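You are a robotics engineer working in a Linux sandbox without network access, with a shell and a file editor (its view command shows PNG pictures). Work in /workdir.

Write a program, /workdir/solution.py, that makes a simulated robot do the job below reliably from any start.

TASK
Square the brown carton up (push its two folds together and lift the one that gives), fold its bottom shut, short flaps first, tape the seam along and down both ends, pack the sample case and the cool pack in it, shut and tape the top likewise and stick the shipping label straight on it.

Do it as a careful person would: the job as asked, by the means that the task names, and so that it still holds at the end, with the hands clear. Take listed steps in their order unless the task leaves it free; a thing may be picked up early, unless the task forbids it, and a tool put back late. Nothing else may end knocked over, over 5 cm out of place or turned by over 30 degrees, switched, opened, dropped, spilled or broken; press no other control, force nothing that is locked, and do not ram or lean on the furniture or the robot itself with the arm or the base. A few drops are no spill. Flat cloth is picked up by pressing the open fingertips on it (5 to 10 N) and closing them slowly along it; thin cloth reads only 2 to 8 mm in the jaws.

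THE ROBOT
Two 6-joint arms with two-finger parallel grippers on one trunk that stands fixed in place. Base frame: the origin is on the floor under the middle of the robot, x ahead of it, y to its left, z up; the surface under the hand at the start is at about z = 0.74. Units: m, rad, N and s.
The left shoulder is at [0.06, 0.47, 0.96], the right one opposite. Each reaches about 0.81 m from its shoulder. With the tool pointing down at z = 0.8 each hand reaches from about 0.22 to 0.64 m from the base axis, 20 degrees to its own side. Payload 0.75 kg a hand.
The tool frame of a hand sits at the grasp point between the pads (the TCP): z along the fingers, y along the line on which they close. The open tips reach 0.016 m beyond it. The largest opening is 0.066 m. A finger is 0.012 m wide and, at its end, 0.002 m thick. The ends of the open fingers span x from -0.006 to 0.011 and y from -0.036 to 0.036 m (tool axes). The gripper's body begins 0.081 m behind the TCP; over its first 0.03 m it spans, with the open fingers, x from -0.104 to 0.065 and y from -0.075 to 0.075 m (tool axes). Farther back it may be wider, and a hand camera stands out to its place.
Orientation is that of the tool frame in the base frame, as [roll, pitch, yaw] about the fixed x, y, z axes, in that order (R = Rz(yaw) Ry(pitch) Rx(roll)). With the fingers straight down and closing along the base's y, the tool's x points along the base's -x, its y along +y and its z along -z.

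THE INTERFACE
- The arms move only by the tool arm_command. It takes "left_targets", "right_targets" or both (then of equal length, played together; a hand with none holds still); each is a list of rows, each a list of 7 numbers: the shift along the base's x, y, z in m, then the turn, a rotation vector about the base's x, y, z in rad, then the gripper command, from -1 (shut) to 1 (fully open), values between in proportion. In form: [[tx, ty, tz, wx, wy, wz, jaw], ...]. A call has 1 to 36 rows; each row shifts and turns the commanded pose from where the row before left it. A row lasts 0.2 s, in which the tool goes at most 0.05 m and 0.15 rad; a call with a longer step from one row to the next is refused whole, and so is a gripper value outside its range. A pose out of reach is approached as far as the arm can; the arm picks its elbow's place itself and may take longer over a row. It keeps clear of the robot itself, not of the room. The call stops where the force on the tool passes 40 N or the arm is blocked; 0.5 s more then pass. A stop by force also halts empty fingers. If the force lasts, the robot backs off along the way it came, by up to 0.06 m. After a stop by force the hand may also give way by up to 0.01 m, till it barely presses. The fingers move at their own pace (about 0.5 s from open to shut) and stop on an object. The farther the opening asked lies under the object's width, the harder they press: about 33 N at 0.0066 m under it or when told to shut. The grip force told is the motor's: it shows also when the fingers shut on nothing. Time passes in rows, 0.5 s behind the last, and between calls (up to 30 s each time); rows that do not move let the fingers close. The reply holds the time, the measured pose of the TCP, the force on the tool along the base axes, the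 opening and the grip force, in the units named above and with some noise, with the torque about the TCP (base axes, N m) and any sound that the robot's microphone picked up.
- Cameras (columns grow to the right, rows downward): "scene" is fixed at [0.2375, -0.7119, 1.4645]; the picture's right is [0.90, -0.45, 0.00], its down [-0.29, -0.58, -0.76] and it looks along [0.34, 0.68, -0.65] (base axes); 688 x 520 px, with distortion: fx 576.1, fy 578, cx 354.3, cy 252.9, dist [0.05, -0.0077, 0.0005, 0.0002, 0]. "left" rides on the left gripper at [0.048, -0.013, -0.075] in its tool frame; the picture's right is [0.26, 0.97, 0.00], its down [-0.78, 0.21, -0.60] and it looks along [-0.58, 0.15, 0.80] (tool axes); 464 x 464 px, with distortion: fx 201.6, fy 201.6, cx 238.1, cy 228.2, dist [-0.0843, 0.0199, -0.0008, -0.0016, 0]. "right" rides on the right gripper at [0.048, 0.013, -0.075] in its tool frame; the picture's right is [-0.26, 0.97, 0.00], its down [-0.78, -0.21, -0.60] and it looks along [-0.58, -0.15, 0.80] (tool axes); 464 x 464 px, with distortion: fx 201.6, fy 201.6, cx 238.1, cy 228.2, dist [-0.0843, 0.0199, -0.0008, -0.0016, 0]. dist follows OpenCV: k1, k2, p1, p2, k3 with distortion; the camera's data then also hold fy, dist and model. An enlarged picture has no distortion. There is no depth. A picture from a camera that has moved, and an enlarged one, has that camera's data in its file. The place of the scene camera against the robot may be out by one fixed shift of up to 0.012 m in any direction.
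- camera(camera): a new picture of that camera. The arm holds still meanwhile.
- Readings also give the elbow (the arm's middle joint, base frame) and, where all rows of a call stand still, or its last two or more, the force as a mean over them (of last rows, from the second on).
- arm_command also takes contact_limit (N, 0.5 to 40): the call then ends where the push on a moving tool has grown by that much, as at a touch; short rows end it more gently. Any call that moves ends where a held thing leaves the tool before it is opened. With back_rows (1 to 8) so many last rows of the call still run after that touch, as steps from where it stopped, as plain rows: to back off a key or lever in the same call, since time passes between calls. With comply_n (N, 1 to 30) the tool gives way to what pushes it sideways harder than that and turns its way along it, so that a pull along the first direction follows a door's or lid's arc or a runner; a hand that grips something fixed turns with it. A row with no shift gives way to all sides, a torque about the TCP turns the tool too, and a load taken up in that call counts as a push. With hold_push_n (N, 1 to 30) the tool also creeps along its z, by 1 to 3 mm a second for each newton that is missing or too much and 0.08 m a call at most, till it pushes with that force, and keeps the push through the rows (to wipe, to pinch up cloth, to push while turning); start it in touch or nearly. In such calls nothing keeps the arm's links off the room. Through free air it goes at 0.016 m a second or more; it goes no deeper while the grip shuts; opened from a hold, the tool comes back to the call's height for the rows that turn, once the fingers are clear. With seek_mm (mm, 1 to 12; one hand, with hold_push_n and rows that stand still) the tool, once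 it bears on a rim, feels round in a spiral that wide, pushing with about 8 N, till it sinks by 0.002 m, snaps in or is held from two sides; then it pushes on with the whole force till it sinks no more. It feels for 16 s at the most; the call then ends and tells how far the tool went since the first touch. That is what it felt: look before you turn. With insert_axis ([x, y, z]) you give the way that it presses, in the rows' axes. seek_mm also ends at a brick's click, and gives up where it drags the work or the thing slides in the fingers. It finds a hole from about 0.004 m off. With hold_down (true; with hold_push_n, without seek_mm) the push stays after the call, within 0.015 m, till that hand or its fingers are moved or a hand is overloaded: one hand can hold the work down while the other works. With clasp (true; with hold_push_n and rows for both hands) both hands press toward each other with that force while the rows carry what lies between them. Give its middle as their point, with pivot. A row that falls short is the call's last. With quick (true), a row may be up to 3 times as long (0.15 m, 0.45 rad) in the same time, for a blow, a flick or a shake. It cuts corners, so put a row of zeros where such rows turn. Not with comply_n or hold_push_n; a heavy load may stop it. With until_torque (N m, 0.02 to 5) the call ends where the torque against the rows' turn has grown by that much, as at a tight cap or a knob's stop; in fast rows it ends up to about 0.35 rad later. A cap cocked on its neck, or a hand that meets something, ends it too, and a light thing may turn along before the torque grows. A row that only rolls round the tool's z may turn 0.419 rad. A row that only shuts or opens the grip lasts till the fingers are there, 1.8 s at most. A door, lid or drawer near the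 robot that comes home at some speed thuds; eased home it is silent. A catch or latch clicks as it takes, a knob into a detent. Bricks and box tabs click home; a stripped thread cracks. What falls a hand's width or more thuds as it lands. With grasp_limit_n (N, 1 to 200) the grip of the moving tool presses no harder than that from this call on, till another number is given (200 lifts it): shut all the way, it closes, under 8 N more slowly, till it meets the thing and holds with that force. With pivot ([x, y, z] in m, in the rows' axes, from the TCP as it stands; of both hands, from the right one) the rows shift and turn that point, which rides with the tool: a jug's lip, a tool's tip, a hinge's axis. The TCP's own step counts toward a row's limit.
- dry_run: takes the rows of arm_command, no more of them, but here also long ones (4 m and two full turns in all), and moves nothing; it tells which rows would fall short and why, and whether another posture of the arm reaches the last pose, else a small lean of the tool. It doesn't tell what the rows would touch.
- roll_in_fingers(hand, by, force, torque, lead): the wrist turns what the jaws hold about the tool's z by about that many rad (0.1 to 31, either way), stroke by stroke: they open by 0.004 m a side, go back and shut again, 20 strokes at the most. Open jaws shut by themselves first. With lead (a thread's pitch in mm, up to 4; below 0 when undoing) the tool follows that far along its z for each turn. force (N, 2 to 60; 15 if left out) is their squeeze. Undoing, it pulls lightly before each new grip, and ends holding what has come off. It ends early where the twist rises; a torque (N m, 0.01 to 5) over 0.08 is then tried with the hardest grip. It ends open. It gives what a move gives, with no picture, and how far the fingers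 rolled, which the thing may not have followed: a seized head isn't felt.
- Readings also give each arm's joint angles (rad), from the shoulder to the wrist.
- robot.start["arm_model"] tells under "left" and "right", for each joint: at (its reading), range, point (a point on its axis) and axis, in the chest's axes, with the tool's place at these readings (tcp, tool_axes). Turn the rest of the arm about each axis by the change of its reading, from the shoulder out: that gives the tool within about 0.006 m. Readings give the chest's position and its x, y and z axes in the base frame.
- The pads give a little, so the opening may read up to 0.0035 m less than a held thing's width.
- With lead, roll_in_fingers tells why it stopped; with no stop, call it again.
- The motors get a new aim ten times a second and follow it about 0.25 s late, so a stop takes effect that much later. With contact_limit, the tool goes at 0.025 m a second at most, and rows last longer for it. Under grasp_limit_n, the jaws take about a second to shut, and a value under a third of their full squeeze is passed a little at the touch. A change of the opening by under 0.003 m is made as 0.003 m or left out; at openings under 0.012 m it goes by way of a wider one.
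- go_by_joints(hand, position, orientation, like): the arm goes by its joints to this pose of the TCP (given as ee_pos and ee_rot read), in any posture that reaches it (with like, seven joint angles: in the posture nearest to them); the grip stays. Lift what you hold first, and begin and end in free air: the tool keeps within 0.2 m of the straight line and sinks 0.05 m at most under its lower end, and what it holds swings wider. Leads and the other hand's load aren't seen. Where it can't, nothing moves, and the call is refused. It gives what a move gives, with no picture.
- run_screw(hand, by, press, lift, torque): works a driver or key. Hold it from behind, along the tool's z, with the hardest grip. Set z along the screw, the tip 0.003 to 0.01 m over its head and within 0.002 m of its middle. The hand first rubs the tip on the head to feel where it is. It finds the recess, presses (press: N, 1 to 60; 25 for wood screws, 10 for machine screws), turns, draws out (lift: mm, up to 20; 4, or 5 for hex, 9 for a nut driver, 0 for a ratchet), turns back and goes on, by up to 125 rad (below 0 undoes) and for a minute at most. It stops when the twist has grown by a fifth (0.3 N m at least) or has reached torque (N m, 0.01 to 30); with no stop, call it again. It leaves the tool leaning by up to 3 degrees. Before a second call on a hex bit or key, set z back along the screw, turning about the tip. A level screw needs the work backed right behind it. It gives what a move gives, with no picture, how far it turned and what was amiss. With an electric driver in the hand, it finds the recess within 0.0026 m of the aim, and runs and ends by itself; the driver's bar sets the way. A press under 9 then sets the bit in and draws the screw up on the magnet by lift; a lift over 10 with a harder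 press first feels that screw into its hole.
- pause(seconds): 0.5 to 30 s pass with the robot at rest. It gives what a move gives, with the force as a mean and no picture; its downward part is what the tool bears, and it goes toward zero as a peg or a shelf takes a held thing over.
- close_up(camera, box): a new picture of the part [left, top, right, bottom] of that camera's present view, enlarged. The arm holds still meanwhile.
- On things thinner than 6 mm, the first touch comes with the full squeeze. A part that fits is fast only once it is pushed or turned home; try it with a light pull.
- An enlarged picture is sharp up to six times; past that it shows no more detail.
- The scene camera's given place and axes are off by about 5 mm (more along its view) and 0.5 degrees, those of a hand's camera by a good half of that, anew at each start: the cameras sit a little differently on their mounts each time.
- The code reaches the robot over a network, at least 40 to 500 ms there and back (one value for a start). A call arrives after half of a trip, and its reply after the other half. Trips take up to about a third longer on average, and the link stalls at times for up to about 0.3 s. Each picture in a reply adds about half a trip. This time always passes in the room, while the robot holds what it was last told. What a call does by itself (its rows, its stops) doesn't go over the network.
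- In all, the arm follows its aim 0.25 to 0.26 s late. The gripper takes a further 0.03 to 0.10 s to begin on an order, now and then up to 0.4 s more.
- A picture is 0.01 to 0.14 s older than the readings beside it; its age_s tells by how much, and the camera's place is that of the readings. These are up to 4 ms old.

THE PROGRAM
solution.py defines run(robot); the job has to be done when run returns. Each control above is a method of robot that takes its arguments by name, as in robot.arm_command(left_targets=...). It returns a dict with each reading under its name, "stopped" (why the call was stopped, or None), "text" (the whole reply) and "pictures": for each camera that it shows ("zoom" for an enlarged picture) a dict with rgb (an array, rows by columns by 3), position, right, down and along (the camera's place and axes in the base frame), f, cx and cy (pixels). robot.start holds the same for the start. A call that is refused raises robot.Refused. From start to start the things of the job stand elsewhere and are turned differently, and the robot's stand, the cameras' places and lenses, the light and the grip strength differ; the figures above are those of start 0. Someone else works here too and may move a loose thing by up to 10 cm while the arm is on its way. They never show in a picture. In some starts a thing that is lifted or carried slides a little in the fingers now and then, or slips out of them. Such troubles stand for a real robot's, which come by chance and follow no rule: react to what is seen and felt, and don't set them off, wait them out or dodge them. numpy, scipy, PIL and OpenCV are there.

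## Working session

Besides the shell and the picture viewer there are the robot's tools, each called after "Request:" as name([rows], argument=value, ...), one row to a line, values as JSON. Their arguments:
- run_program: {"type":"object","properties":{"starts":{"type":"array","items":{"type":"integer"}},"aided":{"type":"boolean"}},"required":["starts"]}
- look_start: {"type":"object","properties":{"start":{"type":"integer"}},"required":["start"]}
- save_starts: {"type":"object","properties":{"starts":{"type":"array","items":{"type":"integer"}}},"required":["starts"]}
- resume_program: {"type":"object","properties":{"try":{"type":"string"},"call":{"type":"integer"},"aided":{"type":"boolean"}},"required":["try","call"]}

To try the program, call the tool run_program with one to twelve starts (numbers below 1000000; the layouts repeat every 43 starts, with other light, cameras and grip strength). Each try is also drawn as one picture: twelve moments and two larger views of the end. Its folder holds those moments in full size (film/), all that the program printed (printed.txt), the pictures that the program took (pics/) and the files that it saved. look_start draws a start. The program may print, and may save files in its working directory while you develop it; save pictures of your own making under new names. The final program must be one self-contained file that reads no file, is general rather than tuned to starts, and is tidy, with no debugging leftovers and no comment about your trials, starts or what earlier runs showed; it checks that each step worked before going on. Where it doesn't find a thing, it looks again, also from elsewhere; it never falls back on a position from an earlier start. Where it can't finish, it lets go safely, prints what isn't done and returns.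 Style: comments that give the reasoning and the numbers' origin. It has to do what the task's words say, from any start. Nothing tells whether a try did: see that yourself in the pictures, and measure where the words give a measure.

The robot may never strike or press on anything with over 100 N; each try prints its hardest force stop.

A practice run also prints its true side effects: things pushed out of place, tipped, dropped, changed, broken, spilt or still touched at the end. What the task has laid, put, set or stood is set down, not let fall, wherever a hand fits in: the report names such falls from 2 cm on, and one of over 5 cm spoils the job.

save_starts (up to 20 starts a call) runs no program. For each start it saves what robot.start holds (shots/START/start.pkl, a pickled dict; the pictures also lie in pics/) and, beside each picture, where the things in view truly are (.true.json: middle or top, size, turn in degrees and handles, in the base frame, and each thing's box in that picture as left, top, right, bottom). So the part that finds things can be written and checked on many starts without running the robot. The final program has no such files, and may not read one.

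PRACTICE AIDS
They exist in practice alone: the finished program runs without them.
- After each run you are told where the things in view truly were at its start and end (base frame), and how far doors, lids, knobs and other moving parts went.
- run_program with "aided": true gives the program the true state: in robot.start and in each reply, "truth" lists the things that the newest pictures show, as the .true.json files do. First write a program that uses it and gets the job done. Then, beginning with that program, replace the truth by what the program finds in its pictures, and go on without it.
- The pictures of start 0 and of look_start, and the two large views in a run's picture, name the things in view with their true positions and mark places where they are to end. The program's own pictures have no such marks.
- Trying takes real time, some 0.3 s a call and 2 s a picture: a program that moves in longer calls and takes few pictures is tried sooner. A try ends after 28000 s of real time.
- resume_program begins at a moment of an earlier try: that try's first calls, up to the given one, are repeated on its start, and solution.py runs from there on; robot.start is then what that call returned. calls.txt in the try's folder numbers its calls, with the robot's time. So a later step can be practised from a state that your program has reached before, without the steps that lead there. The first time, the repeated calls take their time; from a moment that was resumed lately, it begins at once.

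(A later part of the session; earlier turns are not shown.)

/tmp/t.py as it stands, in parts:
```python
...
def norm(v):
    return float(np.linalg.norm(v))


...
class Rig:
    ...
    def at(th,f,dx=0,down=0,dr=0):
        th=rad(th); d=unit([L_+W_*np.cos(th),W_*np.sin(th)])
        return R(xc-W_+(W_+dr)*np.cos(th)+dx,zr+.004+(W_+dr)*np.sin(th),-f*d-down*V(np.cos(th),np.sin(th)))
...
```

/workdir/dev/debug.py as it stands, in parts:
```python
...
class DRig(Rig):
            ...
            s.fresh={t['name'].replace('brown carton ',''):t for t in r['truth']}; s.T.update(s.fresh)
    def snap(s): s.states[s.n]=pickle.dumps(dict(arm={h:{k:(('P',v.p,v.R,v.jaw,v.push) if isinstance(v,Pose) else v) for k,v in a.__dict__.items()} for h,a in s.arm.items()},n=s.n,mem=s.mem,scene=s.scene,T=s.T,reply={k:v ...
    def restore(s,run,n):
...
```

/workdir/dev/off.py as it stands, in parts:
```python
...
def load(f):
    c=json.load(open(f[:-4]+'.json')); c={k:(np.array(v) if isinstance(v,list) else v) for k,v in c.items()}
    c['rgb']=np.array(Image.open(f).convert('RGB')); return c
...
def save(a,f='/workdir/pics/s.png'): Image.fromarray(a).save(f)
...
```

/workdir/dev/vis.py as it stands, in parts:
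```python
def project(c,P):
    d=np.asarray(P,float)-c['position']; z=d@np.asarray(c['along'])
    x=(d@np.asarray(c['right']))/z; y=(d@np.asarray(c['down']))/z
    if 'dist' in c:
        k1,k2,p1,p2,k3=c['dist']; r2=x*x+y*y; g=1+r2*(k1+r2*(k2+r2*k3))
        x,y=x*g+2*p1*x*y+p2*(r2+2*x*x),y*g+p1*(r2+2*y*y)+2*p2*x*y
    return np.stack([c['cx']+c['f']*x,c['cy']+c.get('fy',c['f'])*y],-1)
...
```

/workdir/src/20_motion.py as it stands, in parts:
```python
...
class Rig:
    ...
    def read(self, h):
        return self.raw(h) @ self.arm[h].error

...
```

View /workdir/pics/s.png

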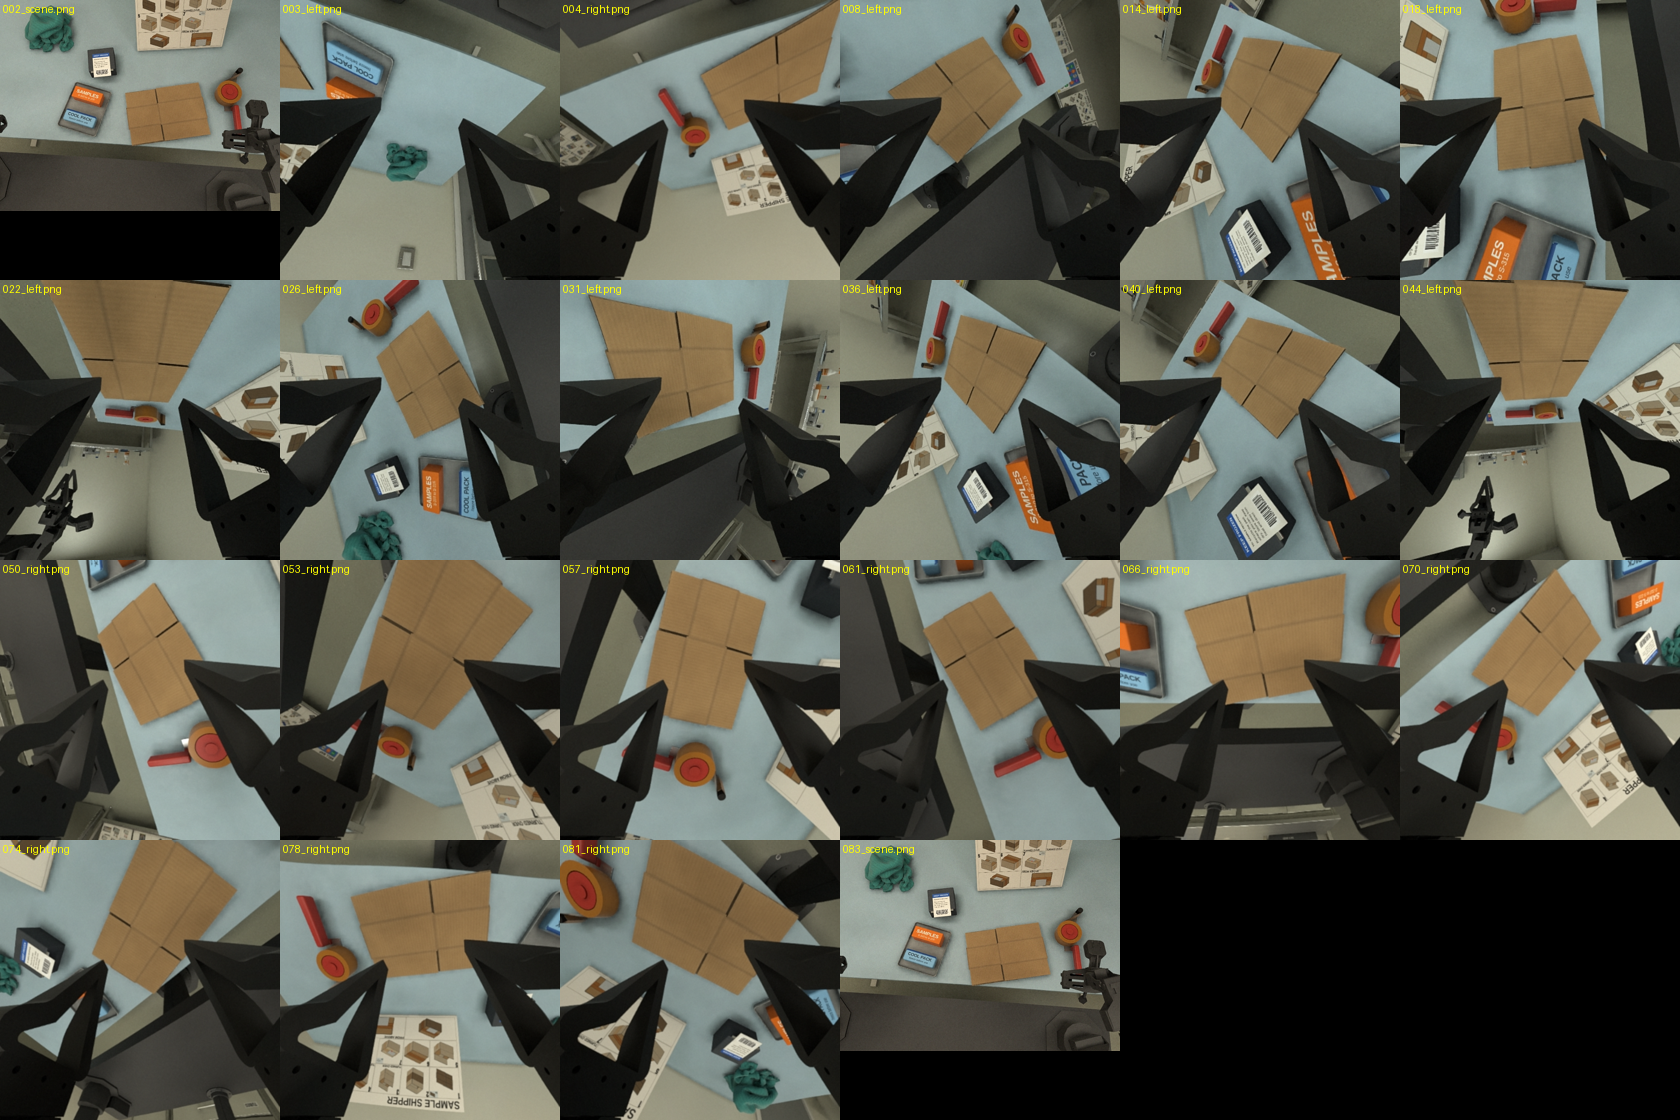

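```bash
cd /workdir; cat > dev/c1.py <<'E'
import pickle,numpy as np,cv2,sys
from PIL import Image
np.set_printoptions(precision=2,suppress=True,linewidth=200)
def table_colour(rgb):
    p=cv2.resize(rgb,None,fx=.25,fy=.25,interpolation=cv2.INTER_AREA).reshape(-1,3).astype(float)+1
    r,b=np.log(p[:,0]/p[:,1]),np.log(p[:,2]/p[:,1])
    ok=(p[:,1]>70)&(r>-.45)&(r<.03)&(b-r>0.0)&(b>-.15)&(b<.3)
    H,xe,ye=np.histogram2d(r[ok],b[ok],bins=(48,45),range=((-.45,.03),(-.15,.3)),weights=p[ok,1])
    H=cv2.GaussianBlur(H,(0,0),1.5); i,j=np.unravel_index(H.argmax(),H.shape)
    s=ok&(np.hypot(r-xe[i]-.005,b-ye[j]-.005)<.03)
    return np.median(p[s],0),s.mean()
N=500; S=np.zeros((N,N,3)); Cn=np.zeros((N,N)); S2=np.zeros((N,N,3)); C2=np.zeros((N,N)); A=[]
for s in range(46):
    st=pickle.load(open(f'shots/{s}/start.pkl','rb'))
    for c in ('scene','left','right'):
        rgb=st['pictures'][c]['rgb']; t,f=table_colour(rgb); A.append([*t,np.log(t[0]/t[1]),np.log(t[2]/t[1]),f])
        g=cv2.GaussianBlur(rgb.astype(np.float32),(0,0),1); flat=np.abs(cv2.Laplacian(g,-1)).sum(2)<4
        p=(g[flat]+1)/t*np.array([150,175,180.]); ok=p.max(1)>45; p=p[ok]
        r,b=np.log(p[:,0]/p[:,1]),np.log(p[:,2]/p[:,1])
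        i,j=np.clip(((r+1.5)/3*N).astype(int),0,N-1),np.clip(((b+1.8)/3*N).astype(int),0,N-1)
        np.add.at(S,(j,i),p); np.add.at(Cn,(j,i),1)
        j=np.clip((np.log(p.max(1)/180)+1.5)/2.2*N,0,N-1).astype(int); i=np.clip(((r-b+2)/4.5*N).astype(int),0,N-1)
        np.add.at(S2,(j,i),p); np.add.at(C2,(j,i),1)
A=np.array(A); print(A.min(0),A.max(0),np.median(A,0)); print(np.sort(A[:,5])[:10])
def im(S,C,xs,ys):
    a=np.clip(np.log1p(C)/5,0,1)[...,None]; o=(S/np.maximum(C,1)[...,None]*a+255*(1-a)).clip(0,255).astype(np.uint8); o=cv2.resize(o,(800,800),interpolation=0)
    for v,p in xs: cv2.line(o,(int(p*800),0),(int(p*800),800),(200,200,200),1); cv2.putText(o,'%.2f'%v,(int(p*800),12),0,.4,(0,0,0))
    for v,p in ys: cv2.line(o,(0,int(p*800)),(800,int(p*800)),(200,200,200),1); cv2.putText(o,'%.2f'%v,(0,int(p*800)),0,.4,(0,0,0))
    return o
g=np.arange(-2,2.6,.25)
Image.fromarray(np.hstack([im(S,Cn,[(v,(v+1.5)/3) for v in g],[(v,(v+1.8)/3) for v in g]),im(S2,C2,[(v,(v+2)/4.5) for v in g],[(v,(v+1.5)/2.2) for v in g])])).save('pics/s.png')
E
python3 dev/c1.py
```

```text
[64.5  94.   82.   -0.38 -0.14  0.  ] [211.   231.   221.    -0.05   0.06   0.42] [154.   170.5  166.5   -0.1   -0.04   0.24]
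[0.   0.   0.   0.   0.01 0.01 0.01 0.01 0.01 0.01]
```

View /workdir/pics/s.png

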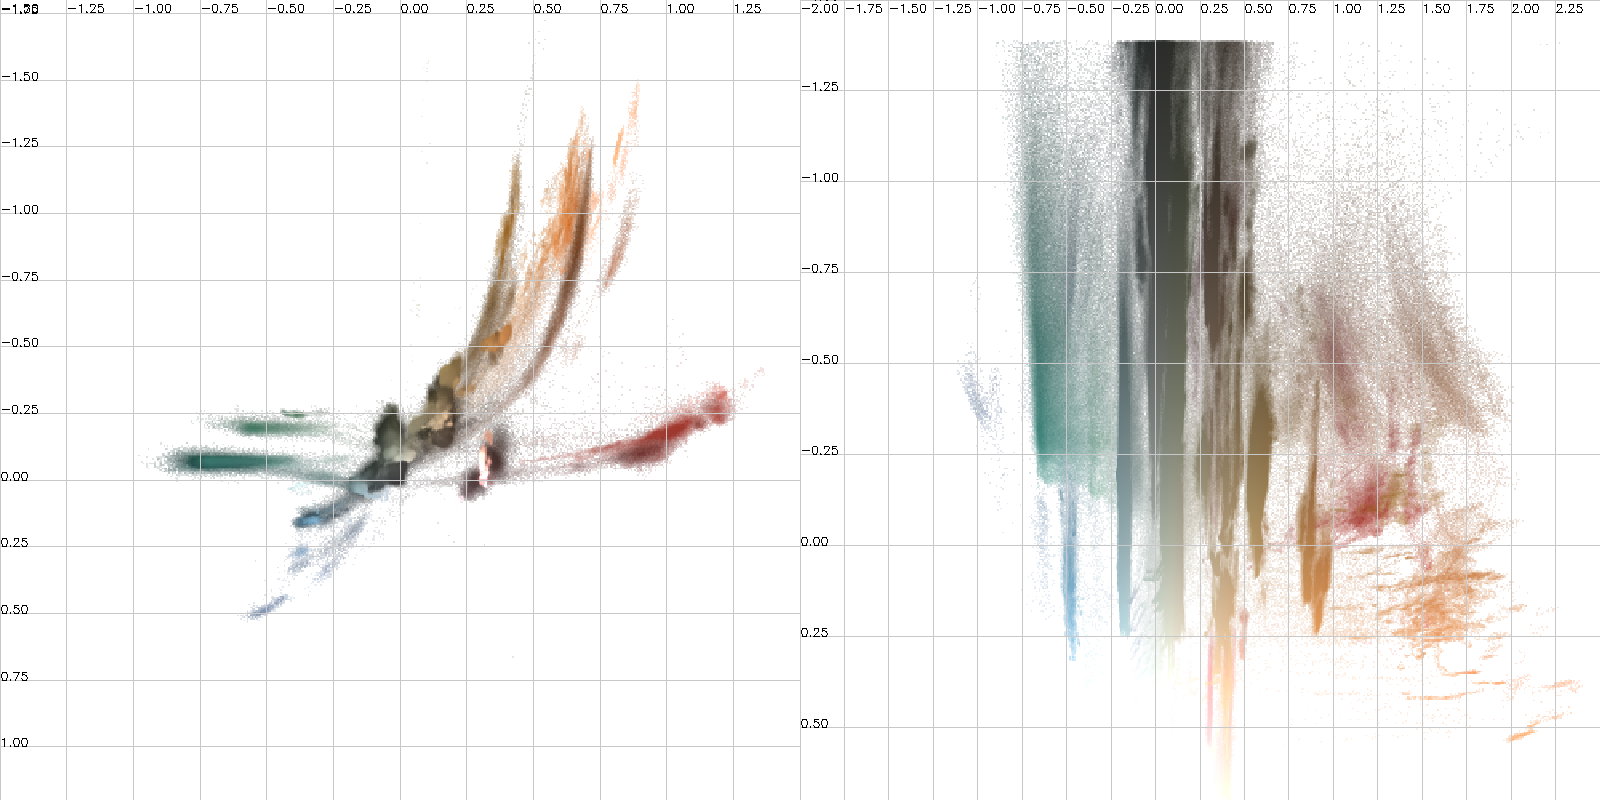

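```bash
cd /workdir; python3 - <<'E'
s=open('dev/c1.py').read()
a=s.index('def table_colour'); b=s.index('N=500')
s=s[:a]+'''exec(open('dev/vis.py').read())
def table_colour(c):
    x,y=np.meshgrid(np.arange(.27,.75,.008),np.arange(-.5,.6,.008)); P=np.stack([x.ravel(),y.ravel(),0*x.ravel()+.74],1)
    d=P-c['position']; P=P[d@c['along']>.6*np.linalg.norm(d,axis=1)]
    uv=project(c,P).round().astype(int); H,W=c['rgb'].shape[:2]; uv=uv[(uv>=0).all(1)&(uv<(W,H)).all(1)]
    p=cv2.blur(c['rgb'],(5,5))[uv[:,1],uv[:,0]]+1.
    r,b=np.log(p[:,0]/p[:,1]),np.log(p[:,2]/p[:,1])
    ok=(p[:,1]>80)&(r>-.35)&(r<.12)&(b>-.25)&(b<.2)
    H,xe,ye=np.histogram2d(r[ok],b[ok],bins=(47,45),range=((-.35,.12),(-.25,.2)),weights=p[ok,1])
    H=cv2.GaussianBlur(H,(0,0),1.5); i,j=np.unravel_index(H.argmax(),H.shape)
    s=ok&(np.hypot(r-xe[i]-.005,b-ye[j]-.005)<.03)
    return np.median(p[s],0),s.sum()
'''+s[b:].replace('table_colour(rgb)',"table_colour(st['pictures'][c])").replace('[150,175,180.]','[175,175,175.]')
s+="print(np.hstack([A[:,[1,3,4]][k::3] for k in range(3)])[:24])"
open('dev/c1.py','w').write(s)
E
python3 dev/c1.py
```

```text
[100.   106.    95.5   -0.22  -0.1  938.  ] [ 215.    238.    228.      0.04    0.05 4789.  ] [ 159.    173.    168.     -0.09   -0.04 2328.  ]
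[ 938. 1105. 1180. 1198. 1203. 1340. 1341. 1416. 1417. 1439.]
[[188.    -0.08  -0.05 211.    -0.06  -0.04 206.    -0.09  -0.03]
 [147.    -0.09  -0.07 161.    -0.09  -0.09 155.    -0.1   -0.07]
 [179.    -0.06  -0.02 201.    -0.08  -0.03 164.    -0.05  -0.04]
 [208.    -0.05  -0.04 204.    -0.03  -0.06 201.    -0.08  -0.03]
 [137.    -0.09  -0.03 163.    -0.1   -0.04 167.    -0.11  -0.02]
 [181.    -0.07  -0.07 166.    -0.09  -0.06 198.    -0.06  -0.07]
 [174.    -0.09  -0.02 179.    -0.13  -0.01 155.    -0.15   0.01]
 [160.    -0.11  -0.02 154.    -0.1   -0.04 148.    -0.11  -0.02]
 [167.    -0.06  -0.06 179.    -0.09  -0.06 148.    -0.06  -0.08]
 [163.    -0.08  -0.02 173.    -0.07  -0.04 186.    -0.07  -0.06]
 [194.    -0.09  -0.01 190.    -0.16   0.04 188.    -0.13   0.02]
 [143.    -0.06  -0.1  173.    -0.08  -0.07 161.    -0.12  -0.04]
 [215.    -0.08  -0.05 207.    -0.07  -0.08 209.    -0.09  -0.05]
 [173.    -0.07  -0.04 170.    -0.18   0.03 160.    -0.09  -0.01]
 [194.    -0.19   0.   186.    -0.11  -0.04 183.    -0.1   -0.05]
 [158.    -0.11  -0.01 168.    -0.14   0.04 163.    -0.14   0.01]
 [167.    -0.09  -0.06 171.    -0.09  -0.07 158.    -0.03  -0.09]
 [178.    -0.08  -0.05 198.    -0.02  -0.08 167.    -0.11  -0.06]
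 [171.    -0.05  -0.03 159.    -0.11  -0.05 158.    -0.06  -0.05]
 [176.    -0.21   0.05 159.    -0.08  -0.02 153.    -0.07  -0.04]
 [204.    -0.11  -0.02 238.    -0.1   -0.04 140.    -0.11  -0.06]
 [156.     0.04  -0.07 161.    -0.14  -0.01 175.5   -0.22   0.03]
 [166.    -0.14   0.01 177.    -0.11   0.01 169.    -0.06  -0.02]
 [165.    -0.12   0.01 192.    -0.09  -0.01 161.    -0.11   0.01]]
```

View /workdir/pics/s.png

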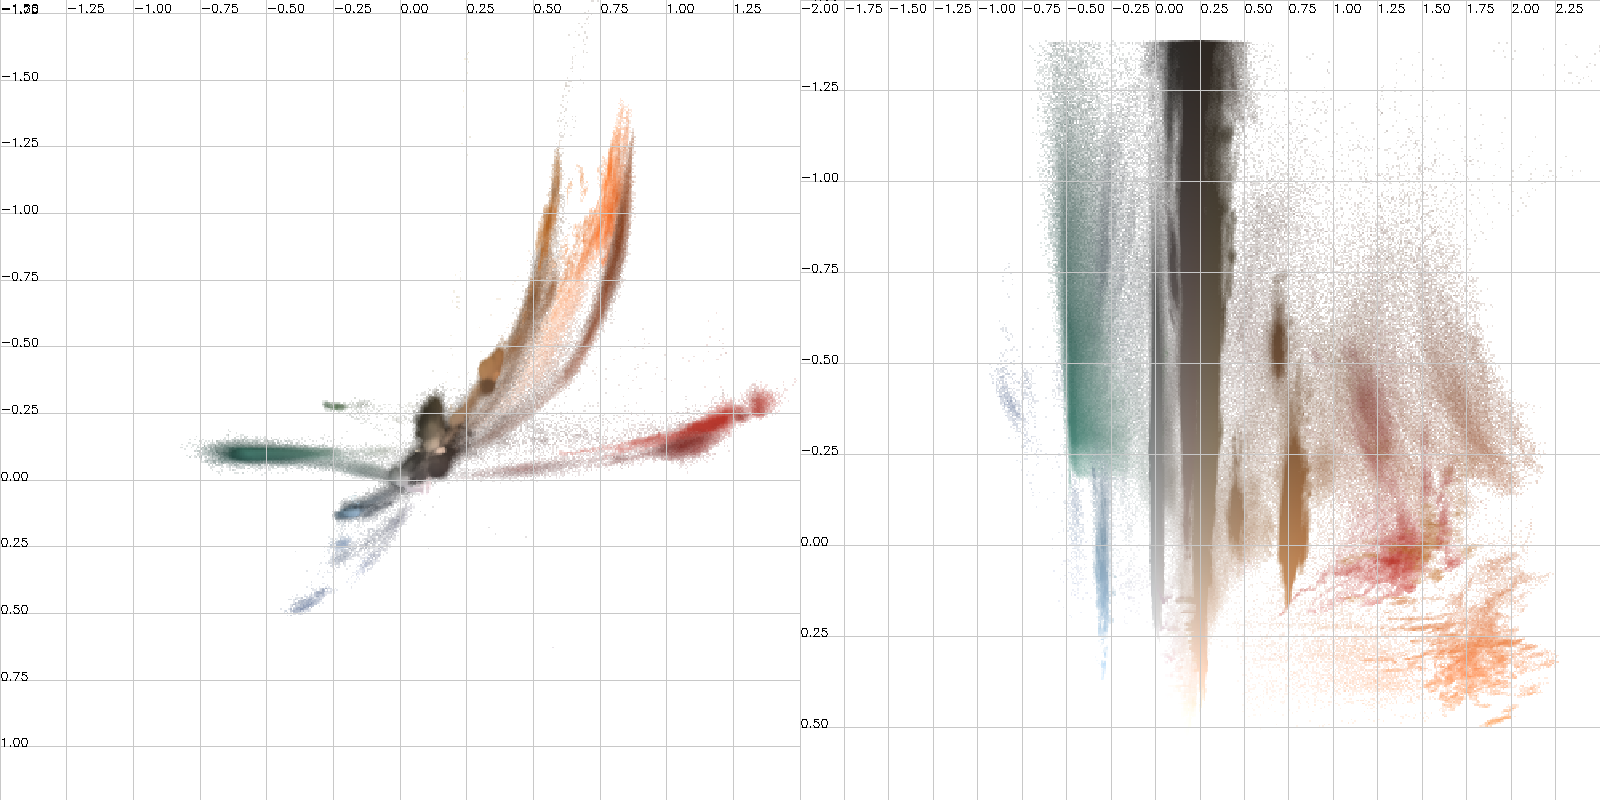

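```bash
cd /workdir; cat > dev/c2.py <<'E'
exec(open('dev/c1.py').read().split('N=500')[0])
import json,glob
def load(f):
    c=json.load(open(f[:-4]+'.json')); c={k:(np.array(v) if isinstance(v,list) else v) for k,v in c.items()}
    c['rgb']=np.array(Image.open(f).convert('RGB')); return c
for s in (13,302):
  for cam in ('left','right','scene'):
    o=''
    for f in sorted(glob.glob(f'runs/069_start{s}/pics/*_{cam}.png')):
        t,n=table_colour(load(f)); o+='| %d %.2f %.2f '%(t[1],np.log(t[0]/t[1]),np.log(t[2]/t[1]))
    print(s,cam,o)
# finger masks
out=[]
for h in ('left','right'):
    A=np.array([pickle.load(open(f'shots/{s}/start.pkl','rb'))['pictures'][h]['rgb'] for s in range(46)])
    out.append(cv2.resize(np.median(A,0).astype(np.uint8)[130:290,130:350],None,fx=3.6,fy=3.6))
    out.append(cv2.resize(A[3][130:290,130:350],None,fx=3.6,fy=3.6))
    print({(round(c['f'],1),round(c['cx'],1),round(c['cy'],1),c['rgb'].shape) for c in [pickle.load(open(f'shots/{s}/start.pkl','rb'))['pictures'][h] for s in range(8)]})
Image.fromarray(np.vstack([np.hstack(out[:2]),np.hstack(out[2:])])).save('pics/s.png')
E
python3 dev/c2.py
```

```text
13 left | 170 -0.18 0.03 | 187 -0.18 0.03 | 165 -0.18 0.03 | 178 -0.17 0.03 | 168 -0.18 0.03 | 179 -0.18 0.03 | 178 -0.17 0.03 | 164 -0.17 0.04 | 158 -0.18 0.03 | 172 -0.18 0.03 | 189 -0.18 0.03 
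13 right | 160 -0.09 -0.01 | 155 -0.10 -0.01 | 178 -0.09 -0.01 | 172 -0.10 -0.01 | 161 -0.10 -0.01 | 182 -0.09 -0.01 | 173 -0.10 0.00 | 173 -0.10 0.00 | 174 -0.10 0.00 | 170 -0.10 0.00 | 183 -0.10 0.00 
13 scene | 173 -0.07 -0.04 | 184 -0.07 -0.04 | 184 -0.07 -0.04 
302 left | 158 -0.14 0.00 | 164 -0.14 0.00 | 156 -0.14 -0.01 | 157 -0.14 -0.01 | 164 -0.14 -0.01 | 154 -0.14 0.00 | 149 -0.14 0.00 | 169 -0.15 -0.01 | 153 -0.14 0.00 | 153 -0.14 0.00 | 169 -0.14 -0.01 
302 right | 160 -0.11 -0.02 | 159 -0.11 -0.02 | 175 -0.11 -0.02 | 144 -0.12 -0.02 | 160 -0.11 -0.02 | 156 -0.12 -0.02 | 171 -0.10 -0.02 | 171 -0.11 -0.02 | 158 -0.11 -0.02 | 161 -0.11 -0.02 | 147 -0.12 -0.02 
302 scene | 157 -0.07 -0.06 | 164 -0.07 -0.06 | 164 -0.07 -0.06 
{(201.6, 238.1, 228.2, (464, 464, 3))}
{(201.6, 238.1, 228.2, (464, 464, 3))}
```

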